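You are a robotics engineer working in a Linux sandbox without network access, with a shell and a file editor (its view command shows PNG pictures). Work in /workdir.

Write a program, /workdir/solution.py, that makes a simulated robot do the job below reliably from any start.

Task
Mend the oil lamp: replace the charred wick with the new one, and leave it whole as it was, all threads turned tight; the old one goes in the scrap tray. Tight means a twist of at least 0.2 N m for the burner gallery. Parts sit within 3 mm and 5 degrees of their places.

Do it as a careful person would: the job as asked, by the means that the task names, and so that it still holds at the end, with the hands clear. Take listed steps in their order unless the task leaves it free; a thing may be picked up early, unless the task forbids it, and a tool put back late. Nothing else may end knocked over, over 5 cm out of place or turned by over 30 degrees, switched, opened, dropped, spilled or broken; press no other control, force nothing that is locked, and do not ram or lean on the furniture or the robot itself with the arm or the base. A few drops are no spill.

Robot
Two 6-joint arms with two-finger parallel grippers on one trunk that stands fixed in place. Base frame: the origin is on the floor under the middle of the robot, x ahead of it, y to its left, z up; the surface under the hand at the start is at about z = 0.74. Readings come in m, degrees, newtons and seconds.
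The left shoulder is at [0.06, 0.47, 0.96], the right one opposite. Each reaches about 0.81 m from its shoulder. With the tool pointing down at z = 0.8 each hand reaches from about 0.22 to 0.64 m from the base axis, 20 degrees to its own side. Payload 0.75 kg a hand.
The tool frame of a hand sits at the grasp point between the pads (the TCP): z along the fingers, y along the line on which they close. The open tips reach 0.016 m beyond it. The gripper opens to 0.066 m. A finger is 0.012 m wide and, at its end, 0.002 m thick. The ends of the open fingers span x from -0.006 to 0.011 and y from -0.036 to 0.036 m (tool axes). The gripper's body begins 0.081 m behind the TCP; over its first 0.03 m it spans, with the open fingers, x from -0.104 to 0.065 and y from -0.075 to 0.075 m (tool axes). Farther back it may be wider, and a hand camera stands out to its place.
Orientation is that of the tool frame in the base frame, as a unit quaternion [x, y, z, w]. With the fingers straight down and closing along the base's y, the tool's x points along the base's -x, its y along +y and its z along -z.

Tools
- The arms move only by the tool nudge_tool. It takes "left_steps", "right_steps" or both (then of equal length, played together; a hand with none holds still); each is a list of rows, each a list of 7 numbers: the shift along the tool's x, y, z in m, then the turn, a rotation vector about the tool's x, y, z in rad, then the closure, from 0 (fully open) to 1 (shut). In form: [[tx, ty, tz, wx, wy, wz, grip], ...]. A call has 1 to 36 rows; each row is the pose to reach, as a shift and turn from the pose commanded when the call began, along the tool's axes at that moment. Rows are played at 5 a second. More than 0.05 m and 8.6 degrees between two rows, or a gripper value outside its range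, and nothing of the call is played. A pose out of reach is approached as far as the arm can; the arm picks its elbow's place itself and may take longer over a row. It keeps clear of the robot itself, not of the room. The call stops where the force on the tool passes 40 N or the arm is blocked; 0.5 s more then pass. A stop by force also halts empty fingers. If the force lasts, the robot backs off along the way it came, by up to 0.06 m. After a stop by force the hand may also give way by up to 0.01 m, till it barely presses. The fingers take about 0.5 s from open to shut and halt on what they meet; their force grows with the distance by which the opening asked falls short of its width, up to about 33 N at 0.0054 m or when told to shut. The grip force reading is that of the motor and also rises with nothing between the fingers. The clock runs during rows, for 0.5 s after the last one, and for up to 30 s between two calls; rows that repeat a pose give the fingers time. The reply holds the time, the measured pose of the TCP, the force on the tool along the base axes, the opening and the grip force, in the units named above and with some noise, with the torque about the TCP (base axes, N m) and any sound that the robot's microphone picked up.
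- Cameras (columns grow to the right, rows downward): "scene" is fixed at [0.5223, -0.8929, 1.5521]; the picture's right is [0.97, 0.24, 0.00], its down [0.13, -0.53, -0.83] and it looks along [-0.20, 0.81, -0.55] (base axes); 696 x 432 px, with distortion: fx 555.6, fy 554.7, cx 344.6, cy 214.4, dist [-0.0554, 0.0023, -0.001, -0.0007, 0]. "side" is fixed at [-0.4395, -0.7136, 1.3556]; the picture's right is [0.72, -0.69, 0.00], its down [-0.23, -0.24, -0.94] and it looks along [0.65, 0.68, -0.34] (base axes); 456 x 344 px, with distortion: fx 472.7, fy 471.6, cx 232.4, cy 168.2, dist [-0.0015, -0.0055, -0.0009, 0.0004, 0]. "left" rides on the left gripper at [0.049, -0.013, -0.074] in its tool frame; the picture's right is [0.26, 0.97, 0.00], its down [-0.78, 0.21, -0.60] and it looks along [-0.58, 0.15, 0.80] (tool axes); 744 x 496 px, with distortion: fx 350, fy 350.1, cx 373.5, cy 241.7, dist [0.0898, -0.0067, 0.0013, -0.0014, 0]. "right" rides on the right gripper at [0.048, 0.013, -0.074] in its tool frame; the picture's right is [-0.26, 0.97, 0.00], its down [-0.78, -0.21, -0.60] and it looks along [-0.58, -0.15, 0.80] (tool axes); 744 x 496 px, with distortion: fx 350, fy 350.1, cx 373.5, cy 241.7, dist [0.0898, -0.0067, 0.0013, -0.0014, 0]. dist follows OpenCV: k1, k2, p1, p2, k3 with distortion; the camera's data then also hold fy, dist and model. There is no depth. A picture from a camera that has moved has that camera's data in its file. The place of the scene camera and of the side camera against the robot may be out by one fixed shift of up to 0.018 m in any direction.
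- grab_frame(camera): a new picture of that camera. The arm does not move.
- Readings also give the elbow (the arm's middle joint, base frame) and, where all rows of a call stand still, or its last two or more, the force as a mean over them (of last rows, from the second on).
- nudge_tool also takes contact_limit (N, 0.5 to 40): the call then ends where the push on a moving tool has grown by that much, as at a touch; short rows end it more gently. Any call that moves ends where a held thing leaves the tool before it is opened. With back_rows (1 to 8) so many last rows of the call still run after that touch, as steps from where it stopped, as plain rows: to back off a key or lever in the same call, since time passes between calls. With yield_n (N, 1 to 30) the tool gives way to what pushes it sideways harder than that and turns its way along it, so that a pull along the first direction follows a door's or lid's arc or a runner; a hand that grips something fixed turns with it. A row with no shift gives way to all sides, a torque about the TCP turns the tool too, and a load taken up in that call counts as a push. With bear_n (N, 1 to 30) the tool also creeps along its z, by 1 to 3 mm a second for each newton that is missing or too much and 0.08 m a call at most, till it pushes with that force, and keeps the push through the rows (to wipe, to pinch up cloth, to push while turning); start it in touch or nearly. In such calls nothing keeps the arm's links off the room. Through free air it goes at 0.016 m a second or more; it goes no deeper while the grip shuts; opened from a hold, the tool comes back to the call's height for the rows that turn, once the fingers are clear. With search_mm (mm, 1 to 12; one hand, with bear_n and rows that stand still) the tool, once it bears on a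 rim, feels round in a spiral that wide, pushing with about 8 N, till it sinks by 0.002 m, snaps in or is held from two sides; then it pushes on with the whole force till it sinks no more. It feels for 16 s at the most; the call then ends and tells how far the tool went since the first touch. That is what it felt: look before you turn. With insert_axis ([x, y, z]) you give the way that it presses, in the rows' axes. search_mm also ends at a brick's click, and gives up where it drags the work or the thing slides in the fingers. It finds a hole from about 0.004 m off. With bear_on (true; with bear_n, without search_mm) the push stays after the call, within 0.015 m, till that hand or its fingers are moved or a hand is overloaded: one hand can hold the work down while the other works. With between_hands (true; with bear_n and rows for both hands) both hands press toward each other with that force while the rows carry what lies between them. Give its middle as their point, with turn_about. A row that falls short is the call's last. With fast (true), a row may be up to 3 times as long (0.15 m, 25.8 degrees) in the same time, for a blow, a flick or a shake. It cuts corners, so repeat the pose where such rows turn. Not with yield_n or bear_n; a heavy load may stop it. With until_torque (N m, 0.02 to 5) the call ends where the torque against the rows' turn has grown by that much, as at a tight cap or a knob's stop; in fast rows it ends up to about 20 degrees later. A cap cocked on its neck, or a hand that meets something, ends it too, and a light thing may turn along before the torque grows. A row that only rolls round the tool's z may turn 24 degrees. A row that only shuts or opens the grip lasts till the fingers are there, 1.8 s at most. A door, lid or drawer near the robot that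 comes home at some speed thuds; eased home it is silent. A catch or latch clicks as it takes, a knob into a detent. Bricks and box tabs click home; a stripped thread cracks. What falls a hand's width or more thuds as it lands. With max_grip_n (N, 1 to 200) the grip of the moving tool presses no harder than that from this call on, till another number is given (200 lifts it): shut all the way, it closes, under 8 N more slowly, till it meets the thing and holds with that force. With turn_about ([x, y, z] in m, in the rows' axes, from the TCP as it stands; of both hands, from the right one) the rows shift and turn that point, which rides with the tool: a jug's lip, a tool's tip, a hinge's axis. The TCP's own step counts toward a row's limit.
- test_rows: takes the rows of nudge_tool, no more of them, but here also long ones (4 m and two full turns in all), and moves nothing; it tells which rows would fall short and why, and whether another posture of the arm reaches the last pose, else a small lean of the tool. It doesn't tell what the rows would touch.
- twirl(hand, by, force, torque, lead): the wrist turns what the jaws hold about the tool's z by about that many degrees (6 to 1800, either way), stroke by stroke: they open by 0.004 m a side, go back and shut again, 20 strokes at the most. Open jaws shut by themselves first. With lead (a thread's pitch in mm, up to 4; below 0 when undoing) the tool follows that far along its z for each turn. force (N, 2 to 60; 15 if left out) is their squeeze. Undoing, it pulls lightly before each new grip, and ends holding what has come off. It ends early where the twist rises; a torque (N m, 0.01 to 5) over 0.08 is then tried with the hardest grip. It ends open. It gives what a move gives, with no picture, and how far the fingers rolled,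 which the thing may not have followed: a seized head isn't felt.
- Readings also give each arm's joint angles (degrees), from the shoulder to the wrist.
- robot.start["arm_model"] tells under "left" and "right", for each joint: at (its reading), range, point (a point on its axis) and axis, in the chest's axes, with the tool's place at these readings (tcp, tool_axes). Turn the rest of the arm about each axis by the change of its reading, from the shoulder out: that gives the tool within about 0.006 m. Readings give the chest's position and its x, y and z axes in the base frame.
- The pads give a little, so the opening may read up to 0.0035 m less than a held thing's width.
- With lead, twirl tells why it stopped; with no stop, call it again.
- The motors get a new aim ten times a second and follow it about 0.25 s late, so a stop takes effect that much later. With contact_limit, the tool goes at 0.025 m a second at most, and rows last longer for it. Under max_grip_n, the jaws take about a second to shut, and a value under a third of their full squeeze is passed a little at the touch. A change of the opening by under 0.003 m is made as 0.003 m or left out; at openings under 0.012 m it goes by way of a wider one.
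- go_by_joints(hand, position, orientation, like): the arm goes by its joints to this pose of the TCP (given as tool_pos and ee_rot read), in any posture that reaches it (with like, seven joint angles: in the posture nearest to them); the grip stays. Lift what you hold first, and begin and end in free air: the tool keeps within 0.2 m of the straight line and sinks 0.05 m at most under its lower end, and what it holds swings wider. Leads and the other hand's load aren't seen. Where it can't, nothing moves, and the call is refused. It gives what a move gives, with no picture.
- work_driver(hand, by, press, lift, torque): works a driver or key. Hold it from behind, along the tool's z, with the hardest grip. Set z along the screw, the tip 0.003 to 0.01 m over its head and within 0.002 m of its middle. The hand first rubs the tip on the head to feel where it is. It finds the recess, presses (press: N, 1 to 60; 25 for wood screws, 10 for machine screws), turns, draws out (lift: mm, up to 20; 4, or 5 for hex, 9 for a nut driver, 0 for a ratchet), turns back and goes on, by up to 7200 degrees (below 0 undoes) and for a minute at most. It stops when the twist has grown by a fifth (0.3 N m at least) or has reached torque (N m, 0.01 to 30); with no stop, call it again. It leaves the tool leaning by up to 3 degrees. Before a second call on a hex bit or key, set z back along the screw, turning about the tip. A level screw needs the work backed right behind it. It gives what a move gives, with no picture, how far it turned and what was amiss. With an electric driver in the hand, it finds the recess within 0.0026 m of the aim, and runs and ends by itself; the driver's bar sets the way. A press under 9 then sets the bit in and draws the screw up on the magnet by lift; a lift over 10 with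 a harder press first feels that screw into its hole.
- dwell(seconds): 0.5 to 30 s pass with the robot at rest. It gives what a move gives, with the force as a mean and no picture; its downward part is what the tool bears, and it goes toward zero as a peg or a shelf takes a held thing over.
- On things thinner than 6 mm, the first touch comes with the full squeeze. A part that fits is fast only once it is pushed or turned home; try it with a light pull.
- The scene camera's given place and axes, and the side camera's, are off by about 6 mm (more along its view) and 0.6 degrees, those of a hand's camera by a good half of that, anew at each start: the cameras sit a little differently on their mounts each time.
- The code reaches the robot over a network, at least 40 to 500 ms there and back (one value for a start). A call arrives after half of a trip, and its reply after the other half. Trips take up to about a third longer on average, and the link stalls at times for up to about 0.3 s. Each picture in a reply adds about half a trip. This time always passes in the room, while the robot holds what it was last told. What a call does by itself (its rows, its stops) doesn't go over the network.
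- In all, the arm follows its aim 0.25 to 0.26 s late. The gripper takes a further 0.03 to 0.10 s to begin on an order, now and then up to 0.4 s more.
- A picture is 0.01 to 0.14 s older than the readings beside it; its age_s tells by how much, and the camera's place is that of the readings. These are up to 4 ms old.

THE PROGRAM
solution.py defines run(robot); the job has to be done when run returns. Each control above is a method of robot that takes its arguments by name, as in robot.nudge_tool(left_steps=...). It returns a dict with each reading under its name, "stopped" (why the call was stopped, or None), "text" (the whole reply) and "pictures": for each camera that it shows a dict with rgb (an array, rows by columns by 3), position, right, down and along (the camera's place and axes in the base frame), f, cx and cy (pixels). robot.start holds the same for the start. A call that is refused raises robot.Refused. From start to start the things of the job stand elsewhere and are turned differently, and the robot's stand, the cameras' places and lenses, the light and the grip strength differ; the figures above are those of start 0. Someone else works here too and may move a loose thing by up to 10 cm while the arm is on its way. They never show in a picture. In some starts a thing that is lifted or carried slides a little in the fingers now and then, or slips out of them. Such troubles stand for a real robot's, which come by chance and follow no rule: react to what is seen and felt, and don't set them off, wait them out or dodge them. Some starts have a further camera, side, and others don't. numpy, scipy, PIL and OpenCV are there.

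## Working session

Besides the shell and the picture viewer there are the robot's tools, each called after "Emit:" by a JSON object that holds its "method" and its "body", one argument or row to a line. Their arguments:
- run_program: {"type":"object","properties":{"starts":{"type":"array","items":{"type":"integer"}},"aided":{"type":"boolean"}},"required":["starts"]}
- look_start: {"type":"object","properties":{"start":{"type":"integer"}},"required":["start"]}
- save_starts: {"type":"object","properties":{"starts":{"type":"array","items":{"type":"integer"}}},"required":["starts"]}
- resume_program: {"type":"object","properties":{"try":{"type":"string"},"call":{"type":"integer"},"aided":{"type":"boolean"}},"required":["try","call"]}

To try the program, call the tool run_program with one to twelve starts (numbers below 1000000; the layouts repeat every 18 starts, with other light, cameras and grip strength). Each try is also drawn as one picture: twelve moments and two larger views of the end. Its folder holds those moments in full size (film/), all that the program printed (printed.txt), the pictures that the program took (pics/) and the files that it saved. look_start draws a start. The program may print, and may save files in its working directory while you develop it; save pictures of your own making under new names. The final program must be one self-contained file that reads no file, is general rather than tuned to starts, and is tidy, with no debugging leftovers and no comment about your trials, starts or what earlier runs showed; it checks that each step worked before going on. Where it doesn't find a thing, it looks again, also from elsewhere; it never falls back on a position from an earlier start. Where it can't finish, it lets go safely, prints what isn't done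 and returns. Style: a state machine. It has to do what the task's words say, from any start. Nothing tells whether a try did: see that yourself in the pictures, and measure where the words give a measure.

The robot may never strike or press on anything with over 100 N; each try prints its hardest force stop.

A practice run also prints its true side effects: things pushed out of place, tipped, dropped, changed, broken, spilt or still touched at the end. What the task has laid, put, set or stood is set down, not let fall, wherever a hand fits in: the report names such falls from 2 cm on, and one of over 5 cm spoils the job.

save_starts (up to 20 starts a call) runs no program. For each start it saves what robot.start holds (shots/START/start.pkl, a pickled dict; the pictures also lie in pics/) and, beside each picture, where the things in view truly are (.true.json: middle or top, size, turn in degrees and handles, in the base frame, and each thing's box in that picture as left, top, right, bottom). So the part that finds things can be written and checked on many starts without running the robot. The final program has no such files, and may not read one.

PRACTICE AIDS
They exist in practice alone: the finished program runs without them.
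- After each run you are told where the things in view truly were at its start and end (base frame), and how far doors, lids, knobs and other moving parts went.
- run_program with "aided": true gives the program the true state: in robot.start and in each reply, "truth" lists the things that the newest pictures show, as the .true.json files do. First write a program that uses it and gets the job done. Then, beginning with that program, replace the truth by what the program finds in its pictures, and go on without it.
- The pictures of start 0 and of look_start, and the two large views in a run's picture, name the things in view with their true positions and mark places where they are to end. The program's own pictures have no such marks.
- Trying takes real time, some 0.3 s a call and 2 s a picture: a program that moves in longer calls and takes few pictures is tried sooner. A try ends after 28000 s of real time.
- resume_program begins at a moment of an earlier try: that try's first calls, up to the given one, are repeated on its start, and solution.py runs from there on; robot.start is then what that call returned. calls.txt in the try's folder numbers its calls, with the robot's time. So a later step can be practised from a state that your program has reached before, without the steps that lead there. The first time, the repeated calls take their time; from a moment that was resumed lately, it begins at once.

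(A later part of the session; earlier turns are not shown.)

```bash
cd /workdir && cat src/a_geom.py src/b_vision.py
```

```text
"""Mend the oil lamp: take it apart, swap the charred wick for the new one, put it together."""
import cv2
import numpy as np
from scipy.spatial import cKDTree
from scipy.spatial.transform import Rotation

MM = 0.001
DEG = np.pi / 180
UP = np.array([0.0, 0.0, 1.0])
TABLE_Z = 0.74
MAT_Z = TABLE_Z + 12 * MM
MAT_HALF = np.array([142.0, 322.0]) * MM      # the blue mat inside the board's wooden border
LAMP_ON_MAT = np.array([40.0, 0.0]) * MM


class Trouble(Exception):
    """A step did not work."""


# ---------------------------------------------------------------- geometry

def rot(vector):
    return cv2.Rodrigues(np.asarray(vector, float))[0]


def rotvec(matrix):
    return Rotation.from_matrix(matrix).as_rotvec()


def unit(v):
    return v / (np.linalg.norm(v, axis=-1, keepdims=True) + 1e-12)


def turn_between(a, b):
    """The shortest rotation vector that takes direction a to direction b."""
    axis = np.cross(a, b)
    return unit(axis) * np.arctan2(np.linalg.norm(axis), a @ b)


class Pose:
    def __init__(self, p=(0, 0, 0), R=None):
        self.p = np.array(p, float)
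        self.R = np.eye(3) if R is None else np.array(R, float)

    def __matmul__(self, other):
        return Pose(self.p + self.R @ other.p, self.R @ other.R)

    def inv(self):
        return Pose(-self.R.T @ self.p, self.R.T)

    def apply(self, points):
        return points @ self.R.T + self.p

    def shifted(self, shift):
        return Pose(self.p + shift, self.R)

    def raised(self, height):
        return self.shifted(UP * height)

    def plus(self, step):
        """Shifted by step[:3] and turned about its own origin by step[3:]."""
        return Pose(self.p + step[:3], rot(step[3:]) @ self.R)

    def minus(self, other):
        return np.r_[self.p - other.p, rotvec(self.R @ other.R.T)]

    def turned_about(self, point, turn):
        R = rot(turn)
        return Pose(point + R @ (self.p - point), R @ self.R)


def tool_down(heading, lean=0.0):
    """Tool axes with the camera looking along heading and the fingers leaning that way."""
    return rot(UP * heading) @ rot([0, -lean, 0]) @ np.diag([-1.0, 1.0, -1.0])


class Edges:
    """Points on visible edges, with the direction along the edge and the outward one."""

    def __init__(self, at, along, out):
        self.at, self.along, self.out = at, along, out

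    def __len__(self):
        return len(self.at)

    def __getitem__(self, keep):
        return Edges(self.at[keep], self.along[keep], self.out[keep])

    @staticmethod
    def join(sets):
        return Edges(*(np.vstack([getattr(e, k) for e in sets]) for k in ("at", "along", "out")))

    def placed(self, pose):
        return Edges(pose.apply(self.at), self.along @ pose.R.T, self.out @ pose.R.T)


def line_edges(start, end, out, step):
    start, end = np.array(start, float), np.array(end, float)
    count = int(np.linalg.norm(end - start) / step)
    return Edges(np.linspace(start, end, count + 2)[1:-1], np.tile(unit(end - start), (count, 1)),
                 np.tile(np.array(out, float), (count, 1)))


class Shape:
    """A turned part. Its profile lists (radius, height) in mm, anticlockwise round the material."""
    CELL = 0.1 * MM

    def __init__(self, profile):
        self.profile = np.array(profile, float) * MM
        self.radius, self.height = self.profile.max(0)
        cells = np.round(self.profile / self.CELL).astype(np.int32) + [0, 10]
        cells[self.profile[:, 0] == 0, 0] = -10
        solid = np.zeros((cells[:, 1].max() + 10, cells[:, 0].max() + 10), np.uint8)
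        self.solid = cv2.erode(cv2.fillPoly(solid, [cells], 1), np.ones((3, 3)))

    def hides(self, points, eye):
        """Which points the part hides from the eye, both given in the part's own frame."""
        ray = unit(eye - points)
        middle = np.sum((UP * self.height / 2 - points) * ray, 1)
        bound = np.hypot(self.radius, self.height / 2)
        first = np.maximum(middle - bound, 0.7 * MM)
        reach = first[:, None] + np.maximum(middle + bound - first, 0)[:, None] * np.linspace(0, 1, 80) ** 1.4
        way = points[:, None] + ray[:, None] * reach[..., None]
        row = np.clip(way[..., 2] / self.CELL + 10.5, 0, self.solid.shape[0] - 1).astype(int)
        col = np.minimum(np.hypot(way[..., 0], way[..., 1]) / self.CELL + 0.5, self.solid.shape[1] - 1).astype(int)
        return self.solid[row, col].any(1)

    def edges(self, eye, step, creases=False):
        """The outline as the eye sees it, and if asked the sharp rims that face the eye."""
        corners = self.profile
        sides = np.roll(corners, -1, 0) - corners
        lengths = np.linalg.norm(sides, axis=1)
        along = sides / lengths[:, None]
        normal = np.c_[along[:, 1], -along[:, 0]]
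        eye_range, eye_angle = np.hypot(eye[0], eye[1]) + 1e-9, np.arctan2(eye[1], eye[0])

        def swept(flat, angles):
            flat = np.broadcast_to(flat, (len(angles), 2))
            return np.c_[flat[:, 0] * np.cos(angles), flat[:, 0] * np.sin(angles), flat[:, 1]]

        found = []
        for i, corner in enumerate(corners):
            if abs(normal[i, 0]) > 1e-3 and corner[0] > 0:
                flat = corner + along[i] * np.arange(step / 2, lengths[i], step)[:, None]
                cosine = (flat[:, 0] + normal[i, 1] * (flat[:, 1] - eye[2]) / normal[i, 0]) / eye_range
                flat, spread = flat[abs(cosine) < 1], np.arccos(cosine[abs(cosine) < 1])
                for angles in (eye_angle + spread, eye_angle - spread):
                    found.append(Edges(swept(flat, angles), swept(along[i], angles), swept(normal[i], angles)))
            bend = np.arctan2(along[i - 1] @ -normal[i], along[i - 1] @ along[i]) * -1
            if corner[0] > 0 and (bend > 0 or creases):
                angles = np.linspace(0, 2 * np.pi, int(2 * np.pi * corner[0] / step), endpoint=False)
                at, before, after = (swept(v, angles) for v in (corner, normal[i - 1], normal[i]))
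                facing = [np.sum(n * (eye - at), 1) > 0 for n in (before, after)]
                keep = (facing[0] != facing[1]) & (bend > 0)
                if creases and abs(bend) > 60 * DEG:
                    keep |= facing[0] & facing[1]
                found.append(Edges(at, swept([1, 0], angles + np.pi / 2), before + after)[keep])
        edges = Edges.join(found)
        return edges[~self.hides(edges.at, eye)]


LAMP = Shape([(0, 3.4), (54.6, 3.4), (54.6, 4.2), (36, 18), (44, 23), (54.7, 39.4), (55.8, 41.7), (56.3, 44.3),
              (56.2, 47), (55.4, 49.5), (50.8, 59.3), (49.6, 61.2), (47.9, 62.6), (45.8, 63.6), (23, 70.2),
              (22, 92), (0, 92)])


def mat_edges(step):
    """Where the wooden border meets the mat, in the mat's frame; outward is away from the wood."""
    corners = np.c_[MAT_HALF * [[-1, -1], [1, -1], [1, 1], [-1, 1]], np.zeros(4)]
    return Edges.join([line_edges(a, b, np.cross(UP, unit(b - a)), step)
                       for a, b in zip(corners, np.roll(corners, -1, 0))])


def finger_corners(gap, side, length):
    """A finger's outline in the tool frame: up the far edge, across the tip, back along the near edge."""
    far = np.array([-1.8 * MM, side * gap / 2, 16.4 * MM])
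    near = far + [9.75 * MM, 0, 0]
    outer = near + [0, side * 2.45 * MM, 0]
    return np.array([far + length * np.array([-0.357, side * 0.098, -1]), far, near, outer,
                     outer + length * np.array([0.207, side * 0.415, -1])])


def finger_edges(gap, length):
    sets = []
    for side in (-1, 1):
        c = finger_corners(gap, side, length)
        sets += [line_edges(c[0], c[1], (-1, -side, 0), 1.5 * MM), line_edges(c[1], c[2], (0, -side, 0.3), 0.7 * MM),
                 line_edges(c[3], c[4], (1, 0, 0), 1.5 * MM)]
    return Edges.join(sets)


# ---------------------------------------------------------------- pictures

def sample(image, uv):
    flat = uv.reshape(-1, 2).astype(np.float32)
    padded = np.resize(flat, (len(flat) // 1024 + 1, 1024, 2))
    values = cv2.remap(image, padded, None, cv2.INTER_LINEAR, borderMode=cv2.BORDER_REPLICATE)
    return values.reshape((-1,) + image.shape[2:])[:len(flat)].reshape(uv.shape[:-1] + image.shape[2:])


def warmth(rgb):
    """High on brass and wood, below zero on the blue mat."""
    return (rgb[..., 0] - rgb[..., 2]) / (rgb.sum(-1) + 30)


def redness(rgb):
    return (rgb[..., 0] - 2 * rgb[..., 1] + rgb[..., 2]) / (rgb.sum(-1) + 30)


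def stated_pose(data):
    axes = np.array([data["right"], data["down"], data["along"]]).T
    return Pose(data["position"], Rotation.from_matrix(axes).as_matrix())


class Picture:
    """One picture of a hand's camera. Its pose and the tool's are set by the hand that took it."""

    def __init__(self, data):
        self.rgb = cv2.GaussianBlur(data["rgb"].astype(np.float32), (0, 0), 0.6)
        self.focal = np.array([data["f"], data.get("fy", data["f"])])
        self.centre = np.array([data["cx"], data["cy"]])
        self.dist = np.array(data.get("dist", np.zeros(5)), float)
        self.size = np.array(self.rgb.shape[1::-1])
        self.pose = self.tool = None
        self.gap = 0.0
        self.fingers = np.zeros(self.rgb.shape[:2], np.float32)

    def project(self, points, camera=None):
        camera = camera or self.pose
        local = (points - camera.p) @ camera.R
        depth = np.maximum(local[..., 2], 1e-3)
        x, y = local[..., 0] / depth, local[..., 1] / depth
        k1, k2, p1, p2, k3 = self.dist
        r2 = np.minimum(x * x + y * y, 3.0)
        grow = 1 + r2 * (k1 + r2 * (k2 + r2 * k3))
        uv = np.stack([x * grow + 2 * p1 * x * y + p2 * (r2 + 2 * x * x),
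                       y * grow + 2 * p2 * x * y + p1 * (r2 + 2 * y * y)], -1)
        return np.clip(uv, -20, 20) * self.focal + self.centre

    def rays(self, uv):
        K = np.array([[self.focal[0], 0, self.centre[0]], [0, self.focal[1], self.centre[1]], [0, 0, 1]])
        xy = cv2.undistortPoints(np.array(uv, float).reshape(-1, 1, 2), K, self.dist).reshape(-1, 2)
        return np.c_[xy, np.ones(len(xy))] @ self.pose.R.T

    def on_level(self, uv, z):
        rays = self.rays(uv)
        return self.pose.p + rays * ((z - self.pose.p[2]) / np.minimum(rays[:, 2], -1e-3))[:, None]

    def inside(self, uv):
        return np.all((uv > 3) & (uv < self.size - 4), -1)

    def mask_fingers(self, mount, gap):
        self.gap = gap
        mask = np.zeros(self.fingers.shape, np.uint8)
        for side in (-1, 1):
            corners = finger_corners(gap, side, 68 * MM)
            rim = np.vstack([np.linspace(a, b, 12) for a, b in zip(corners, np.roll(corners, -1, 0))])
            cv2.fillConvexPoly(mask, cv2.convexHull(self.project(rim, mount).astype(np.int32)), 1)
        self.fingers = cv2.dilate(mask, np.ones((9, 9))).astype(np.float32)

    def shows(self, points):
        """Which points lie in the picture and are not behind a finger."""
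        uv = self.project(points)
        between = abs((points - self.tool.p) @ self.tool.R[:, 1]) < self.gap / 2 - 0.3 * MM
        return self.inside(uv) & (between | (sample(self.fingers, uv) < 0.5))

    def frame(self, edges, camera=None):
        """The edges' pixels and outward normals."""
        uv = self.project(edges.at, camera)
        along = self.project(edges.at + 1e-4 * edges.along, camera) - uv
        normal = unit(np.c_[along[:, 1], -along[:, 0]])
        outward = np.sum(normal * (self.project(edges.at + 1e-4 * edges.out, camera) - uv), 1)
        return uv, np.where(outward[:, None] < 0, -normal, normal)

    def snap(self, uv, normal, spread, kind):
        """How far along each normal the likeliest edge of this kind lies, and whether there is one."""
        reach = np.ceil(1.5 * spread + 0.5) + 2
        steps = np.arange(-reach, reach + 0.1, 0.5)
        colours = sample(self.rgb, uv[:, None] + normal[:, None] * steps[:, None])
        inner, outer, steps = colours[:, :-8], colours[:, 8:], steps[4:-4]
        slope = np.linalg.norm(colours[:, 5:-3] - colours[:, 3:-5], axis=2)
        fit = np.clip(slope / 2.5 - 1, 0, 1)
        if kind == "warm":
            fit *= np.clip((warmth(inner) - warmth(outer)) / 0.12 - 0.5, 0, 1)
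        elif kind == "dark":
            fit *= (inner.mean(2) < 75) & (outer.mean(2) > inner.mean(2) + 6)
        peak = np.zeros(slope.shape, bool)
        peak[:, 1:-1] = (slope[:, 1:-1] >= slope[:, :-2]) & (slope[:, 1:-1] > slope[:, 2:])
        score = fit * peak * np.sqrt(slope) * np.exp(-0.5 * (steps / spread) ** 2)
        rows, best = np.arange(len(uv)), np.clip(score.argmax(1), 1, len(steps) - 2)
        a, b, c = slope[rows, best - 1], slope[rows, best], slope[rows, best + 1]
        offset = steps[best] + np.clip(0.25 * (a - c) / np.minimum(a - 2 * b + c, -1e-6), -0.5, 0.5)
        return offset, score[rows, best] > 0.3

    def warm_edges(self):
        """All pixels where brass or wood borders on the mat, with their normals."""
        smooth = cv2.GaussianBlur(warmth(self.rgb), (0, 0), 0.8)
        gx, gy = cv2.Sobel(smooth, cv2.CV_32F, 1, 0), cv2.Sobel(smooth, cv2.CV_32F, 0, 1)
        v, u = np.nonzero(cv2.Canny((gx * 1250).astype(np.int16), (gy * 1250).astype(np.int16), 150, 300,
                                    L2gradient=True) * (self.fingers == 0))
        uv, normal = np.c_[u, v].astype(float), -unit(np.c_[gx[v, u], gy[v, u]])
        inner, outer = sample(self.rgb, uv - 1.5 * normal), sample(self.rgb, uv + 4 * normal)
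        keep = ((warmth(outer) < 0.01) & (warmth(inner) > warmth(outer) + 0.13) & (warmth(inner) > 0.06)
                & (redness(inner) < 0.33 * warmth(inner)) & (outer.sum(1) > 100))
        return uv[keep], normal[keep]


def pose_jacobian(picture, points, normal, pivot, camera=None):
    """Pixels along the normals per shift of the points and per turn about the pivot."""
    uv = picture.project(points, camera)
    shift = np.stack([np.sum((picture.project(points + d, camera) - uv) * normal, 1) for d in np.eye(3) * 1e-5], 1)
    return np.c_[shift, np.cross(points - pivot, shift)] / 1e-5


def robust_step(jacobian, offset, weight, state, prior_info, scale):
    """One reweighted Gauss-Newton step on a state with a zero-mean prior; gives the step and the information."""
    step = np.zeros(len(state))
    for _ in range(3):
        w = weight / (1 + ((offset - jacobian @ step) / scale) ** 2)
        info = jacobian.T @ (jacobian * w[:, None]) + prior_info
        step = np.linalg.solve(info, jacobian.T @ (w * offset) - prior_info @ state)
    return step, info


def fit_mount(picture, mount, gap):
    """The camera's true place on the hand, from the outline of the fingers."""
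    edges = finger_edges(gap, 12 * MM)
    uv, normal = picture.frame(edges, mount)
    grid = np.arange(-12, 12.1, 0.75) * MM
    shifts = np.stack(np.meshgrid(grid, grid, grid), -1).reshape(-1, 3)
    moved = picture.project(edges.at[::2] - shifts[:, None], mount)
    light = np.log(picture.rgb.mean(2) + 10)
    contrast = sample(light, moved + 3 * normal[::2]) - sample(light, moved - 3 * normal[::2])
    state = np.r_[shifts[np.clip(contrast, -0.4, 0.4).sum(1).argmax()], np.zeros(3)]
    prior = np.diag(np.repeat([5 * MM, 0.3 * DEG], 3) ** -2.0)
    edges = finger_edges(gap, 30 * MM)
    for spread in (5, 3, 2, 1, 1):
        camera = mount.plus(state)
        uv, normal = picture.frame(edges, camera)
        offset, found = picture.snap(uv, normal, spread, "dark")
        jacobian = -pose_jacobian(picture, edges.at, normal, camera.p, camera)
        state += robust_step(jacobian, offset, found * 1.0, state, prior, 0.4 * spread)[0]
    return mount.plus(state), np.mean(found & (abs(offset) < 0.8))


class Site:
    """The lamp and its board. The lamp's foot fixes the frame that both hands work in."""

    def __init__(self, lamp, yaw):
        self.lamp = Pose([lamp[0], lamp[1], MAT_Z], rot(UP * yaw))
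        self.mat = self.lamp @ Pose(np.r_[-LAMP_ON_MAT, 0])

    def edges(self, picture, hidden, step):
        """The lamp's and the mat's edges in view, and which of them are the mat's."""
        eye = self.lamp.inv().apply(picture.pose.p)
        lamp = LAMP.edges(eye, step)
        lamp = lamp[np.hypot(lamp.at[:, 0], lamp.at[:, 1]) > 42 * MM].placed(self.lamp)
        border = mat_edges(3 * step).placed(self.mat)
        border = border[~LAMP.hides(self.lamp.inv().apply(border.at), eye)]
        edges = Edges.join([lamp, border])
        keep = picture.shows(edges.at) & ~hidden(edges.at, picture.pose.p)
        return edges[keep], (np.arange(len(edges)) >= len(lamp))[keep]


def fit_camera(picture, site, prior, hidden, rough):
    """Fit the camera's pose and the mat's shift (8 numbers) to the site's edges.

    Gives these numbers, their covariance and how many edge points agree."""
    camera, mat = picture.pose, site.mat
    prior_info, state = np.linalg.inv(prior), np.zeros(8)

    def linearise(step):
        picture.pose, site.mat = camera.plus(state[:6]), mat.shifted(np.r_[state[6:], 0])
        picture.tool = picture.pose @ camera.inv() @ tool
        edges, on_mat = site.edges(picture, hidden, step)
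        uv, normal = picture.frame(edges)
        jacobian = pose_jacobian(picture, edges.at, normal, picture.pose.p)
        return uv, normal, np.c_[-jacobian, jacobian[:, :2] * on_mat[:, None]], on_mat

    tool = picture.tool
    if rough:
        seen, seen_normal = picture.warm_edges()
        for spread in np.repeat([40, 28, 20, 14, 10, 7, 5, 3], 2):
            uv, normal, jacobian, _ = linearise(2 * MM)
            if min(len(uv), len(seen)) < 20:
                break
            stretch = 3 * spread + 10
            distance, k = cKDTree(np.c_[uv, stretch * normal]).query(np.c_[seen, stretch * seen_normal])
            offset = np.sum((seen - uv[k]) * normal[k], 1)
            weight = 0.5 / spread ** 2 / (1 + (distance / (spread + 3)) ** 2) ** 2
            state += robust_step(jacobian[k], offset, weight, state, prior_info, spread)[0]
    for spread in (5, 3, 1.5, 1, 1):
        uv, normal, jacobian, on_mat = linearise(1.5 * MM)
        offset, found = picture.snap(uv, normal, spread, "warm")
        step, info = robust_step(jacobian, offset, found * np.where(on_mat, 1.0, 0.5), state, prior_info, 0.5 * spread)
        state += step
    agree = found & (abs(offset) < 1)
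    picture.pose, picture.tool, site.mat = camera, tool, mat
    return state, np.linalg.inv(info), (int(np.sum(agree & ~on_mat)), int(np.sum(agree & on_mat)), len(agree))
```

```bash
cd /workdir && cat src/c_arm.py dev/hook.py dev/e2.py
```

```text
# ---------------------------------------------------------------- arms

class Chain:
    """An arm's kinematics as its motors see it; angles in radians."""

    def __init__(self, start, name):
        model, chest = start["arm_model"][name], np.array(start["chest position"])
        self.used = [i for i, axis in enumerate(model["axis"]) if np.linalg.norm(axis) > 0.5]
        self.rest = np.radians(model["at"])[self.used]
        self.limits = np.radians(model["range"])[self.used]
        self.axes = unit(np.array(model["axis"])[self.used])
        self.points = np.array(model["point"])[self.used] + chest
        self.tool = Pose(model["tcp"] + chest, Rotation.from_matrix(np.array(model["tool_axes"]).T).as_matrix())
        self.shoulder = self.points[1]

    def forward(self, q):
        """The tool's pose and the Jacobian at the TCP."""
        link, axes, points = Pose(), [], []
        for axis, point, angle in zip(self.axes, self.points, q - self.rest):
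            axes.append(link.R @ axis)
            points.append(link.apply(point))
            turn = rot(axis * angle)
            link = link @ Pose(point - turn @ point, turn)
        tool = link @ self.tool
        return tool, np.c_[np.cross(axes, tool.p - np.array(points)), axes].T

    def inverse(self, pose, q):
        """The joint angles next to q that give the pose, or None."""
        scale = np.repeat([1.0, 0.2], 3)
        for _ in range(40):
            tool, jacobian = self.forward(q)
            error, jacobian = pose.minus(tool) * scale, jacobian * scale[:, None]
            if np.linalg.norm(error) < 2e-6:
                return q
            step = jacobian.T @ np.linalg.solve(jacobian @ jacobian.T + 2e-6 * np.eye(6), error)
            q = np.clip(q + step * min(1, 0.25 / abs(step).max()), *self.limits.T)
        return None


class Hand:
    """One arm with its gripper and camera. All poses are true ones, in the site's frame.

    The arm's error (joint zeros, the place of its base, the camera's mount) is learnt from every
    picture, and its joint friction from every free move."""
    STIFFNESS = np.array([45.0, 46.0, 87.0, 40.0, 46.0, 5.0])        # N m per rad
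    FRICTION = np.array([0.15, 0.9, 0.42, 0.1, 0.2, 0.12]) * DEG     # lag of a joint behind its command
    OPENING = 66 * MM

    def __init__(self, robot, name):
        self.robot, self.name = robot, name
        self.chain = Chain(robot.start, name)
        self.q = self.chain.rest.copy()
        self.command = self.chain.tool
        self.q_command = self.q.copy()
        self.reply = robot.start
        self.closure = 0.0
        self.stated_mount = self.chain.tool.inv() @ stated_pose(robot.start["pictures"][name])
        self.mount = self.stated_mount
        self.error = np.zeros(18)
        self.error_cov = np.diag(np.r_[np.array([0.7, 0.7, 0.7, 2.5, 3, 3.5]) * DEG, [15 * MM] * 3,
                                       np.array([0.6, 0.6, 2]) * DEG, [0.3 * MM] * 3, [0.2 * DEG] * 3,
                                       10 * MM, 10 * MM] ** 2)
        self.lag_middle, self.lag_half = np.zeros(6), self.FRICTION.copy()
        self.local = np.zeros(6)

    # ----- where the hand truly is

    def base(self, error):
        return Pose(error[6:9]).shifted(self.chain.shoulder) @ Pose(R=rot(error[9:12])) @ Pose(-self.chain.shoulder)

    def tool_at(self, q, error):
        return self.base(error) @ self.chain.forward(q + error[:6])[0]

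    def camera_at(self, q, error):
        return self.tool_at(q, error) @ self.mount.plus(error[12:18])

    @property
    def pose(self):
        return self.tool_at(self.q, self.error).plus(self.local)

    @property
    def gap(self):
        return self.reply[self.name + "_finger_gap"]

    @property
    def wrench(self):
        return np.r_[self.reply[self.name + "_ft_force"], self.reply[self.name + "_ft_torque"]]

    def joints_for(self, pose, near=None):
        near = self.q if near is None else near
        q = self.chain.inverse(self.base(self.error).inv() @ pose.plus(-self.local), near + self.error[:6])
        return None if q is None else q - self.error[:6]

    def reaches(self, pose):
        """Whether the pose can be held with the elbow still bent and no joint at its end."""
        q = self.joints_for(pose)
        return (q is not None and q[2] > 28 * DEG and abs(q[3]) < 80 * DEG
                and np.all((q > self.chain.limits[:, 0] + 4 * DEG) & (q < self.chain.limits[:, 1] - 4 * DEG)))

    def read(self, reply):
        """Take the joint angles from a reply, sharpened by its finer reading of the TCP's place."""
        self.reply = reply
        q = np.radians(reply[self.name + "_joint angles"])[self.chain.used]
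        tool, jacobian = self.chain.forward(q)
        J = jacobian[:3]
        self.q = q + J.T @ np.linalg.solve(J @ J.T + 0.01 * np.eye(3), reply[self.name + "_tool_pos"] - tool.p)

    def snapshot(self):
        data = self.robot.grab_frame(camera=self.name)["pictures"][self.name]
        q = self.chain.inverse(stated_pose(data) @ self.stated_mount.inv(), self.q)
        self.q = self.q if q is None else q
        picture = Picture(data)
        self.place(picture)
        return picture

    def place(self, picture):
        mount = self.mount.plus(self.error[12:18])
        picture.tool = self.pose
        picture.pose = picture.tool @ mount
        picture.mask_fingers(mount, self.gap)

    def calibrate(self, picture, site, hidden, rough=False):
        """Correct the hand's pose and its error model by the site's edges in the picture."""
        local, self.local = self.local, np.zeros(6)
        self.place(picture)
        camera = picture.pose
        H = np.zeros((8, 20))
        H[:6, :18] = np.stack([self.camera_at(self.q, self.error + d).minus(camera) for d in np.eye(18) * 1e-6], 1) / 1e-6
        H[6:, 18:] = np.eye(2)
        prior = H @ self.error_cov @ H.T + np.diag(np.r_[[0.35 * MM] * 3, [0.06 * DEG] * 3, 1e-6, 1e-6] ** 2)
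        state, cov, (on_lamp, on_mat, total) = fit_camera(picture, site, prior, hidden, rough)
        surprise = state @ np.linalg.solve(prior, state)
        self.fit_log = (on_lamp, on_mat, total, round(surprise, 1), state[:3] * 1e3, state[3:6] / DEG)
        if on_lamp + on_mat < max(30, 0.3 * total) or surprise > 120:
            self.local = local
            self.place(picture)
            return False
        gain = self.error_cov @ H.T @ np.linalg.inv(prior)
        change = gain @ state
        self.error_cov -= gain @ (prior - cov) @ gain.T
        self.error_cov[:12, :12] += np.diag(np.r_[[0.01 * DEG] * 6, [0.05 * MM] * 3, [0.005 * DEG] * 3] ** 2)
        self.error = self.error + change[:18]
        site.mat = site.mat.shifted(np.r_[change[18:], 0])
        tool = camera.plus(state[:6]) @ self.mount.plus(self.error[12:18]).inv()
        self.local = tool.minus(self.tool_at(self.q, self.error))
        self.place(picture)
        return True

    # ----- motion

    def play(self, commands, **options):
        """Send commanded joint angles, one set a row."""
        while commands:
            batch, commands = commands[:36], commands[36:]
            poses = [self.chain.forward(q)[0] for q in batch]
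            steps = [self.command.inv() @ pose for pose in poses]
            rows = [[*map(float, step.p), *map(float, rotvec(step.R)), float(self.closure)] for step in steps]
            self.read(self.robot.nudge_tool(**{self.name + "_steps": rows}, **options))
            self.command, self.q_command = poses[-1], batch[-1]
            if self.reply["stopped"]:
                self.resync()
                return

    def resync(self):
        """After a stop the robot has a command of its own; the motors' torque tells what it is."""
        jacobian = self.chain.forward(self.q)[1]
        self.q_command = self.q - jacobian.T @ self.wrench / self.STIFFNESS + self.lag_middle
        self.command = self.chain.forward(self.q_command)[0]

    def follow(self, poses, push=None, hold=2, learn=True, **options):
        """Go through the poses, a row each, leading every joint by its friction; push is a wrench to exert."""
        q, lead = self.q, self.q_command - self.q
        low, high = self.lag_middle - self.lag_half, self.lag_middle + self.lag_half
        commands, run = [], np.zeros(6)
        for pose in poses:
            target = self.joints_for(pose, q)
            if target is None or abs(target - q).max() > 40 * DEG:
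                raise Trouble("a pose is out of the %s arm's reach" % self.name)
            step, q = target - q, target
            run = np.where(run * step < 0, step, run + step)
            lead = np.clip(lead + step * self.lag_half / (0.04 * DEG), low, high)
            extra = 0 if push is None else self.chain.forward(q)[1].T @ push / self.STIFFNESS
            commands += self.between(commands[-1] if commands else self.q_command, q + lead + extra)
        before = self.q
        self.play(commands + commands[-1:] * hold, **options)
        if learn and push is None and not self.reply["stopped"]:
            sliding = (abs(run) > 0.15 * DEG) & (abs(self.q - before) > 0.1 * DEG)
            miss = np.clip(q - self.q, -0.6 * DEG, 0.6 * DEG) * sliding
            self.lag_middle += 0.35 * miss
            self.lag_half = np.clip(self.lag_half + 0.25 * miss * np.sign(run), 0.4 * self.FRICTION, 2 * self.FRICTION)

    def between(self, start, end):
        """The commands that lead from start to end without too long a row."""
        step = self.chain.forward(end)[0].minus(self.chain.forward(start)[0])
        count = int(max(np.linalg.norm(step[:3]) / 0.044, np.linalg.norm(step[3:]) / (8.2 * DEG))) + 1
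        return list(np.linspace(start, end, count + 1)[1:])

    def move(self, *goals, speed=0.12, **options):
        """Go straight from goal to goal, starting and ending each leg gently."""
        poses, start = [], self.pose
        for goal in goals:
            step = goal.minus(start)
            rows = max(np.linalg.norm(step[:3]) / (0.2 * speed), np.linalg.norm(step[3:]) / (7 * DEG))
            shares = np.linspace(0, 1, int(1.15 * rows) + 2)[1:]
            poses += [start.plus(step * (s - 0.08 * np.sin(2 * np.pi * s))) for s in shares]
            start = goal
        self.follow(poses, **options)

    def settle(self, goal, point=None, within=0.4 * MM, tries=5):
        """Correct small misses until a point that rides with the tool is where it should be."""
        point = np.zeros(3) if point is None else point
        for _ in range(tries):
            miss = goal.apply(point) - self.pose.apply(point)
            if np.linalg.norm(miss * [1, 1, 0.4]) < within and np.linalg.norm(goal.minus(self.pose)[3:]) < 0.6 * DEG:
                return
            self.follow([goal])

    def set_grip(self, closure, rows=3, **options):
        self.closure = closure
        self.play([self.q_command] * rows, **options)

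    def open_to(self, gap):
        self.set_grip(float(np.clip(1 - gap / self.OPENING, 0, 1)))


# ---- dev only
import pickle as _pk, time as _tm
np.set_printoptions(precision=2, suppress=True, linewidth=170)
SNAPS=[]
def keep(tag,pic,**kw):
    SNAPS.append(dict(tag=tag,rgb=pic.raw,focal=pic.focal,centre=pic.centre,dist=pic.dist,pose=(pic.pose.p,pic.pose.R),tool=(pic.tool.p,pic.tool.R),gap=pic.gap,**kw))
_pi=Picture.__init__
def _init(self,data): _pi(self,data); self.raw=data['rgb']
Picture.__init__=_init
class Spy:
    def __init__(s,r): s.r=r; s.start=r.start; s.Refused=r.Refused; s.n=0; s.log=[]; s.truth={}; s.note(r.start)
    def note(s,rep):
        for t in rep.get('truth',[]): s.truth[t['name']]=t
    def __getattr__(s,k):
        def f(**kw):
            rep=getattr(s.r,k)(**kw); s.n+=1; s.note(rep); s.log.append((k,kw,{a:b for a,b in rep.items() if a!='pictures'}))
            extra=[l for l in rep['text'].split('\n') if not l.startswith(('time','left','right','chest','taken'))]
            if extra or rep['stopped']: print('   [call %d %s]'%(s.n,k),rep['stopped'],extra)
            return rep
        return f
def run(robot):
    robot=Spy(robot)
    try: go(robot)
    finally: _pk.dump((SNAPS,robot.log),open('log.pkl','wb'))
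def go(robot):
    L=np.array(robot.truth['oil lamp']['centre']); site=Site(L[:2]+[0.005,-0.005],0.0); L=site.lamp.p
    h=Hand(robot,'left'); none=lambda p,e:np.zeros(len(p),bool)
    def look(tag,rough=False):
        pic=h.snapshot(); ok=h.calibrate(pic,site,none,rough); print(robot.n,tag,ok,h.fit_log,'local',h.local[:3]*1e3); keep(tag,pic,lamp=L,truth=dict(robot.truth)); return pic
    def err(tag,g):
        e=g.minus(h.pose); print(robot.n,tag,'err',e[:3]*1e3,e[3:]/DEG,'W',h.wrench,'gap %.1f'%(h.gap*1e3),h.reply['left_finger_force'],'t',h.reply['time'])
    h.move(Pose([0.30,0.30,1.07],tool_down(-60*DEG)))
    pic=h.snapshot(); h.mount,q=fit_mount(pic,h.stated_mount,h.gap); print('mount',q,h.mount.minus(h.stated_mount)*1e3)
    look('s0',True)
    az=np.arctan2(*(L-h.chain.shoulder)[1::-1]); f=rot(UP*az)[:,0]
    for d,z,da,lean in ((0.15,0.22,-25,0),(0.16,0.12,15,10),(0.12,0.24,25,0),(0.10,0.30,0,0)):
        g=Pose(L-d*rot(UP*(az+da*DEG*.5))[:,0]+UP*z,tool_down(az+da*DEG,lean*DEG)); h.move(g); err('mv',g); h.settle(g); err('st',g); look('s',True)
    print(h.error[:6]/DEG,h.error[6:9]*1e3,h.error[9:12]/DEG,h.error[12:15]*1e3,h.error[15:]/DEG,site.mat.p-L,h.lag_middle/DEG,h.lag_half/DEG)
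    R=tool_down(az); tr=lambda n:print('   ',n,{k:v for k,v in robot.truth[n].items() if k not in('name','size')})
    def at(p,z): return Pose(p+UP*z+R@[-0.002,0,0],R)
    g=at(L,0.275); h.move(g); h.settle(g); err('above',g); look('above')
    g=at(L,0.222); h.move(g,speed=0.05); err('down',g); h.settle(g); err('down',g); look('at chimney')
    h.set_grip(1.0,6); err('grip',g); look('grip chimney'); tr('lamp chimney')
    for z in (0.226,0.235,0.28):
        g=at(L,z); h.move(g,speed=0.04); err('lift',g); look('lift chimney'); tr('lamp chimney'); tr('oil lamp')
    P=L+[0.03,0.25,0]
    h.move(at(P,0.28),at(P,0.13)); h.settle(at(P,0.13)); look('over park'); tr('lamp chimney')
    g=at(P,0.117); h.move(g,speed=0.02,learn=False); err('set',g); look('set'); tr('lamp chimney')
    h.open_to(0.066); h.move(at(P,0.18)); look('left chimney'); tr('lamp chimney')
    g=Pose(L+UP*0.17,R); h.move(g); h.settle(g); look('above gallery')
    g=Pose(L+UP*0.135,R); h.move(g,speed=0.04); err('g',g); h.settle(g); look('above gallery')
    g=Pose(L+UP*0.106,R); h.move(g,speed=0.03); err('g',g); h.settle(g); err('g',g); look('at gallery')
    h.set_grip(1.0,6); err('grip',g); look('grip gallery'); tr('burner gallery')
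    for a in (2,4,6,8,10,14,18,24,32,48,64):
        g2=g.turned_about(L,UP*a*DEG); h.move(g2,learn=False); err('turn %d'%a,g2)
        if a in (10,32,64): look('turn'); tr('burner gallery'); tr('oil lamp')
```

Emit:
{"method": "run_program", "body": {
  "starts": [0],
  "aided": true
}}

```text
start 0: the program ran to its end; ended at 125 s after 95 calls; force stops 0; side effects: lamp gallery is still touched; picture: runs/006_start0/film.png
truly, at the start (base frame, m): new wick middle [0.366, 0.013, 0.772], turned 107.0 degrees; wick tube middle [0.36, 0.125, 0.862], turned -90.0 degrees; flame spreader middle [0.36, 0.125, 0.882], turned -90.0 degrees; lamp chimney middle [0.36, 0.125, 0.926], turned -90.0 degrees; burner gallery middle [0.36, 0.125, 0.856], turned -90.0 degrees; charred wick middle [0.36, 0.125, 0.864], turned -90.0 degrees; lamp scrap top [0.39, -0.125, 0.756], turned -90.0 degrees; oil lamp middle [0.36, 0.125, 0.816], turned -90.0 degrees; scrap tray middle [0.39, -0.125, 0.761], turned -90.0 degrees; leaflet middle [0.589, 0.157, 0.873], turned -89.0 degrees; parts board middle [0.32, 0.125, 0.746], turned -90.0 degrees
truly, at the end (base frame, m): new wick middle [0.366, 0.013, 0.772], turned 107.0 degrees; wick tube middle [0.362, 0.127, 0.862], turned -65.0 degrees; flame spreader middle [0.362, 0.127, 0.882], turned -65.0 degrees; lamp chimney middle [0.39, 0.372, 0.822], turned -90.0 degrees; burner gallery middle [0.362, 0.127, 0.856], turned -25.0 degrees; charred wick middle [0.362, 0.127, 0.864], turned -65.0 degrees; lamp scrap top [0.39, -0.125, 0.756], turned -90.0 degrees; oil lamp middle [0.362, 0.127, 0.816], turned -65.0 degrees; parts board middle [0.32, 0.125, 0.746], turned -90.0 degrees; leaflet middle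 [0.589, 0.157, 0.873], turned -89.0 degrees; scrap tray middle [0.39, -0.125, 0.761], turned -90.0 degrees
08, -0.08]), array([-0.01,  0.  , -0.  ])) local [-0.14 -0.07 -0.04]
    burner gallery {'centre': [0.36, 0.125, 0.856], 'yaw': -90.0, 'tilt': 0, 'foot_top_z': [0.839, 0.872]}
82 turn 2 err [ 0.79 -0.09  1.4 ] [-0.32 -0.2   1.27] W [ 0.8  -2.   -2.   -0.03  0.07 -0.33] gap 55.5 32.7 t 110.0
83 turn 4 err [ 0.79 -0.08  1.38] [-0.22 -0.11  1.27] W [ 1.1  -2.2  -2.5  -0.18  0.01 -0.34] gap 55.5 33.0 t 111.3
84 turn 6 err [ 0.79 -0.18  1.39] [-0.23 -0.12  1.27] W [ 2.4  -2.5  -2.6   0.07  0.05 -0.29] gap 55.5 32.6 t 112.6
85 turn 8 err [ 0.65 -0.67  1.31] [-0.26 -0.15 -0.1 ] W [ -1.5    1.2  -10.7   -0.03  -0.08  -0.09] gap 55.5 32.8 t 113.9
86 turn 10 err [-0.7  -0.56  1.38] [-0.15  0.1  -0.21] W [ -0.7    0.7  -10.1    0.24   0.08  -0.01] gap 55.5 32.5 t 115.2
87 turn True (42, 38, 211, np.float64(4.4), array([-0.48, -0.28,  0.65]), array([-0.02, -0.02, -0.03])) local [-0.33 -0.21  0.47]
    burner gallery {'centre': [0.362, 0.125, 0.856], 'yaw': -79.0, 'tilt': 0, 'foot_top_z': [0.839, 0.872]}
    oil lamp {'centre': [0.362, 0.125, 0.816], 'yaw': -84.0, 'tilt': 0, 'foot_top_z': [0.752, 0.88]}
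88 turn 14 err [-1.42 -0.69  0.55] [-0.04  0.07  0.2 ] W [  0.5    0.5  -10.3    0.13  -0.04  -0.05] gap 55.5 32.4 t 116.8
89 turn 18 err [-0.21 -1.4   0.77] [-0.35 -0.09  0.84] W [ 4.7  -2.7  -1.2  -0.17 -0.02 -0.23] gap 55.5 33.1 t 118.0
90 turn 24 err [ 1.29 -0.59  0.78] [-0.38 -0.11  1.05] W [ 2.   -1.6  -0.4  -0.28  0.11 -0.15] gap 55.5 32.6 t 119.5
91 turn 32 err [ 0.09 -0.91  0.58] [-0.22 -0.18 -0.05] W [ -1.8    2.4  -11.     0.05   0.    -0.04] gap 55.5 33.2 t 121.0
92 turn True (59, 24, 196, np.float64(5.2), array([-0.6 , -0.56,  0.48]), array([-0.02, -0.  , -0.05])) local [-0.38 -0.4   0.34]
    burner gallery {'centre': [0.361, 0.126, 0.856], 'yaw': -58.0, 'tilt': 0, 'foot_top_z': [0.839, 0.872]}
    oil lamp {'centre': [0.361, 0.126, 0.816], 'yaw': -71.0, 'tilt': 0, 'foot_top_z': [0.752, 0.88]}
93 turn 48 err [-0.21 -0.8   0.57] [-0.23 -0.1   0.29] W [ 3.   -3.8  -0.1   0.    0.08 -0.14] gap 55.5 32.4 t 123.0
94 turn 64 err [-0.17 -0.6   0.43] [-0.21  0.05 -0.09] W [ 3.7  -4.   -0.8   0.06  0.15 -0.03] gap 55.4 32.7 t 124.7
95 turn True (58, 4, 183, np.float64(15.2), array([-1.3 , -0.92,  0.63]), array([-0.11,  0.07, -0.  ])) local [-0.73 -0.57  0.36]
    burner gallery {'centre': [0.362, 0.127, 0.856], 'yaw': -25.0, 'tilt': 0, 'foot_top_z': [0.839, 0.873]}
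    oil lamp {'centre': [0.362, 0.127, 0.816], 'yaw': -65.0, 'tilt': 0, 'foot_top_z': [0.752, 0.88]}
```

```bash
cd /workdir && cat runs/006_start0/printed.txt | cut -c1-220 | head -120
```

```text
mount 1.0 [-1.02  3.02  2.35  2.52  1.31 -7.76]
3 s0 True (249, 147, 579, np.float64(0.5), array([ 5.37, -6.93,  0.2 ]), array([ 0.07, -1.12,  1.39])) local [-0.01  0.02 -0.02]
4 mv err [-1.11  0.4   0.12] [-0.04  0.32  0.03] W [-1.   -0.9   2.8   0.07  0.09  0.02] gap 66.0 0.0 t 6.6
8 st err [ 0.09  0.   -0.27] [-0.07  0.03  0.06] W [-0.2  -1.   -0.9   0.08  0.08  0.01] gap 66.0 0.1 t 11.7
9 s True (234, 126, 535, np.float64(1.0), array([-2.25, -0.66, -0.51]), array([-0.09, -0.25, -0.14])) local [-0.03 -0.05 -0.05]
10 mv err [-0.89 -1.67  0.04] [-0.16  0.21 -0.24] W [ 1.1  -0.4   1.9   0.08  0.07  0.06] gap 66.0 0.0 t 14.9
15 st err [-0.17 -0.21  0.12] [ 0.02 -0.   -0.2 ] W [-0.1   0.    1.2  -0.01  0.   -0.07] gap 66.0 0.0 t 21.2
16 s True (245, 54, 422, np.float64(0.4), array([0.21, 0.62, 0.27]), array([-0.05,  0.06,  0.  ])) local [0.03 0.03 0.07]
17 mv err [ 1.83 -0.87  2.63] [-0.43 -0.18  0.32] W [-2.1   3.4  -0.8  -0.08 -0.09 -0.03] gap 66.0 0.0 t 24.2
21 st err [-0.19 -0.31  0.  ] [-0.07  0.05 -0.02] W [ 2.8  -3.1   1.5   0.1   0.05  0.01] gap 66.0 0.0 t 29.4
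22 s True (215, 106, 461, np.float64(2.6), array([ 0.29,  0.35, -0.55]), array([ 0.03, -0.06,  0.02])) local [ 0.12  0.24 -0.25]
23 mv err [0.92 0.14 0.37] [ 0.11 -0.1  -0.12] W [-2.8   2.1  -2.7  -0.09 -0.01  0.  ] gap 66.0 0.0 t 31.9
28 st err [-0.17  0.25  0.09] [-0.03  0.05 -0.23] W [ 1.8  -3.    0.7   0.08  0.08 -0.02] gap 66.0 0.0 t 38.4
29 s True (231, 172, 555, np.float64(0.7), array([0.1 , 0.39, 0.21]), array([-0.03, -0.01, -0.  ])) local [0.05 0.09 0.12]
[ 0.04 -0.18  0.01 -1.09 -1.1   1.81] [ 2.08 -5.16  0.38] [-0.05  0.3  -0.4 ] [-0.12  0.08 -0.  ] [ 0.01 -0.04 -0.03] [-0.04  0.    0.  ] [-0.15  0.07 -0.33  0.39  0.12 -0.23] [0.24 0.88 0.5  0.11 0.23 0.12]
35 above err [ 0.42 -0.47  0.14] [-0.14 -0.22 -0.05] W [-1.5   2.4  -1.7   0.05  0.06  0.03] gap 66.0 0.0 t 47.5
36 above True (98, 111, 286, np.float64(0.8), array([ 0.46, -0.14,  0.14]), array([-0.  , -0.02,  0.01])) local [ 0.16 -0.12  0.02]
37 down err [-0.7  -0.33  1.69] [-0.49 -0.24 -0.  ] W [ 0.4  -0.5   2.1   0.09  0.06  0.02] gap 66.0 0.1 t 50.3
42 down err [-0.37  0.23  2.09] [-0.25 -0.18  0.21] W [-0.2   0.3  -2.8  -0.08 -0.08  0.01] gap 66.0 0.0 t 56.7
43 at chimney True (89, 87, 288, np.float64(0.2), array([ 0.23, -0.02,  0.05]), array([ 0.02, -0.  ,  0.01])) local [ 0.1  -0.01  0.01]
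44 grip err [-0.37  0.42  0.37] [-0.25 -0.2   0.33] W [ 1.3  -1.4   0.7   0.07  0.11  0.  ] gap 38.1 33.2 t 59.1
45 grip chimney True (85, 60, 259, np.float64(0.1), array([ 0.04, -0.02,  0.09]), array([ 0.  , -0.  , -0.01])) local [ 0.03 -0.01  0.04]
    lamp chimney {'centre': [0.36, 0.125, 0.927], 'yaw': -90.0, 'tilt': 0, 'foot_top_z': [0.857, 0.997]}
46 lift err [-0.11  0.25  3.32] [-0.16 -0.37  0.15] W [-1.5   1.4  -2.   -0.07 -0.05  0.  ] gap 38.1 33.4 t 60.7
47 lift chimney True (91, 59, 259, np.float64(0.1), array([ 0.02,  0.05, -0.04]), array([ 0.01,  0.  , -0.01])) local [ 0.01  0.03 -0.03]
    lamp chimney {'centre': [0.36, 0.125, 0.928], 'yaw': -90.0, 'tilt': 0, 'foot_top_z': [0.858, 0.998]}
    oil lamp {'centre': [0.36, 0.125, 0.816], 'yaw': -90.0, 'tilt': 0, 'foot_top_z': [0.752, 0.88]}
48 lift err [0.53 1.07 2.99] [-0.52 -0.31  0.14] W [-0.6   0.5  -2.7  -0.12 -0.02  0.  ] gap 38.1 33.1 t 62.5
49 lift chimney True (84, 56, 260, np.float64(0.0), array([ 0.02, -0.01,  0.06]), array([-0., -0., -0.])) local [ 0.01 -0.01  0.04]
    lamp chimney {'centre': [0.36, 0.124, 0.937], 'yaw': -90.0, 'tilt': 0, 'foot_top_z': [0.867, 1.008]}
    oil lamp {'centre': [0.36, 0.125, 0.816], 'yaw': -90.0, 'tilt': 0, 'foot_top_z': [0.752, 0.88]}
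50 lift err [-0.46  1.3   7.45] [-0.65 -0.56  0.09] W [-0.4   1.1  -3.5  -0.1  -0.05 -0.02] gap 38.1 32.7 t 65.2
51 lift chimney True (88, 51, 265, np.float64(0.1), array([-0.04, -0.  ,  0.04]), array([ 0.01, -0.01,  0.02])) local [0.01 0.02 0.02]
    lamp chimney {'centre': [0.36, 0.124, 0.978], 'yaw': -90.0, 'tilt': 0, 'foot_top_z': [0.907, 1.048]}
    oil lamp {'centre': [0.36, 0.125, 0.816], 'yaw': -90.0, 'tilt': 0, 'foot_top_z': [0.752, 0.88]}
58 over park True (0, 48, 62, np.float64(0.2), array([-0.04,  0.06,  0.12]), array([ 0.06, -0.03, -0.01])) local [-0.01  0.03 -0.  ]
    lamp chimney {'centre': [0.391, 0.373, 0.836], 'yaw': -90.0, 'tilt': 1, 'foot_top_z': [0.765, 0.906]}
59 set err [ 0.94  1.02 -0.22] [ 0.53 -0.12 -0.09] W [1.1  0.   2.   0.02 0.1  0.02] gap 38.1 32.7 t 79.4
60 set True (0, 51, 60, np.float64(0.2), array([-0.09, -0.08, -0.09]), array([-0.  ,  0.02, -0.02])) local [-0.07 -0.05 -0.05]
    lamp chimney {'centre': [0.39, 0.373, 0.822], 'yaw': -90.0, 'tilt': 1, 'foot_top_z': [0.752, 0.893]}
63 left chimney True (0, 97, 99, np.float64(0.2), array([-0.04,  0.06, -0.  ]), array([ 0.03, -0.  , -0.02])) local [-0.03  0.07 -0.01]
    lamp chimney {'centre': [0.39, 0.372, 0.822], 'yaw': -90.0, 'tilt': 0, 'foot_top_z': [0.752, 0.892]}
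70 above gallery True (118, 112, 301, np.float64(0.3), array([-0.09, -0.05, -0.18]), array([-0.01, -0.  ,  0.01])) local [-0.04 -0.03 -0.09]
71 g err [ 0.81 -0.55  1.06] [-0.22 -0.18  0.17] W [ 0.3  -0.6   1.9   0.05  0.06 -0.01] gap 66.0 0.0 t 97.1
77 above gallery True (105, 78, 289, np.float64(0.8), array([0.23, 0.01, 0.01]), array([-0.01, -0.05,  0.01])) local [0.2  0.   0.03]
78 g err [-0.13 -0.03  0.68] [-0.09 -0.17  0.07] W [ 1.4  -0.5   1.9   0.09  0.08 -0.03] gap 66.0 0.0 t 106.0
78 g err [-0.13 -0.03  0.68] [-0.09 -0.17  0.07] W [ 1.4  -0.5   1.9   0.09  0.08 -0.03] gap 66.0 0.0 t 106.0
79 at gallery True (74, 54, 251, np.float64(0.6), array([-0.19, -0.09, -0.26]), array([-0.01,  0.01, -0.01])) local [-0.13 -0.07 -0.16]
80 grip err [ 0.5  -0.14  1.48] [-0.24 -0.26  0.26] W [-0.8   0.    2.7   0.04 -0.27 -0.09] gap 55.5 33.0 t 108.4
81 grip gallery True (76, 51, 232, np.float64(0.3), array([-0.21, -0.08, -0.08]), array([-0.01,  0.  , -0.  ])) local [-0.14 -0.07 -0.04]
    burner gallery {'centre': [0.36, 0.125, 0.856], 'yaw': -90.0, 'tilt': 0, 'foot_top_z': [0.839, 0.872]}
82 turn 2 err [ 0.79 -0.09  1.4 ] [-0.32 -0.2   1.27] W [ 0.8  -2.   -2.   -0.03  0.07 -0.33] gap 55.5 32.7 t 110.0
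83 turn 4 err [ 0.79 -0.08  1.38] [-0.22 -0.11  1.27] W [ 1.1  -2.2  -2.5  -0.18  0.01 -0.34] gap 55.5 33.0 t 111.3
84 turn 6 err [ 0.79 -0.18  1.39] [-0.23 -0.12  1.27] W [ 2.4  -2.5  -2.6   0.07  0.05 -0.29] gap 55.5 32.6 t 112.6
85 turn 8 err [ 0.65 -0.67  1.31] [-0.26 -0.15 -0.1 ] W [ -1.5    1.2  -10.7   -0.03  -0.08  -0.09] gap 55.5 32.8 t 113.9
86 turn 10 err [-0.7  -0.56  1.38] [-0.15  0.1  -0.21] W [ -0.7    0.7  -10.1    0.24   0.08  -0.01] gap 55.5 32.5 t 115.2
87 turn True (42, 38, 211, np.float64(4.4), array([-0.48, -0.28,  0.65]), array([-0.02, -0.02, -0.03])) local [-0.33 -0.21  0.47]
    burner gallery {'centre': [0.362, 0.125, 0.856], 'yaw': -79.0, 'tilt': 0, 'foot_top_z': [0.839, 0.872]}
    oil lamp {'centre': [0.362, 0.125, 0.816], 'yaw': -84.0, 'tilt': 0, 'foot_top_z': [0.752, 0.88]}
88 turn 14 err [-1.42 -0.69  0.55] [-0.04  0.07  0.2 ] W [  0.5    0.5  -10.3    0.13  -0.04  -0.05] gap 55.5 32.4 t 116.8
89 turn 18 err [-0.21 -1.4   0.77] [-0.35 -0.09  0.84] W [ 4.7  -2.7  -1.2  -0.17 -0.02 -0.23] gap 55.5 33.1 t 118.0
90 turn 24 err [ 1.29 -0.59  0.78] [-0.38 -0.11  1.05] W [ 2.   -1.6  -0.4  -0.28  0.11 -0.15] gap 55.5 32.6 t 119.5
91 turn 32 err [ 0.09 -0.91  0.58] [-0.22 -0.18 -0.05] W [ -1.8    2.4  -11.     0.05   0.    -0.04] gap 55.5 33.2 t 121.0
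92 turn True (59, 24, 196, np.float64(5.2), array([-0.6 , -0.56,  0.48]), array([-0.02, -0.  , -0.05])) local [-0.38 -0.4   0.34]
    burner gallery {'centre': [0.361, 0.126, 0.856], 'yaw': -58.0, 'tilt': 0, 'foot_top_z': [0.839, 0.872]}
    oil lamp {'centre': [0.361, 0.126, 0.816], 'yaw': -71.0, 'tilt': 0, 'foot_top_z': [0.752, 0.88]}
93 turn 48 err [-0.21 -0.8   0.57] [-0.23 -0.1   0.29] W [ 3.   -3.8  -0.1   0.    0.08 -0.14] gap 55.5 32.4 t 123.0
94 turn 64 err [-0.17 -0.6   0.43] [-0.21  0.05 -0.09] W [ 3.7  -4.   -0.8   0.06  0.15 -0.03] gap 55.4 32.7 t 124.7
95 turn True (58, 4, 183, np.float64(15.2), array([-1.3 , -0.92,  0.63]), array([-0.11,  0.07, -0.  ])) local [-0.73 -0.57  0.36]
    burner gallery {'centre': [0.362, 0.127, 0.856], 'yaw': -25.0, 'tilt': 0, 'foot_top_z': [0.839, 0.873]}
    oil lamp {'centre': [0.362, 0.127, 0.816], 'yaw': -65.0, 'tilt': 0, 'foot_top_z': [0.752, 0.88]}
```

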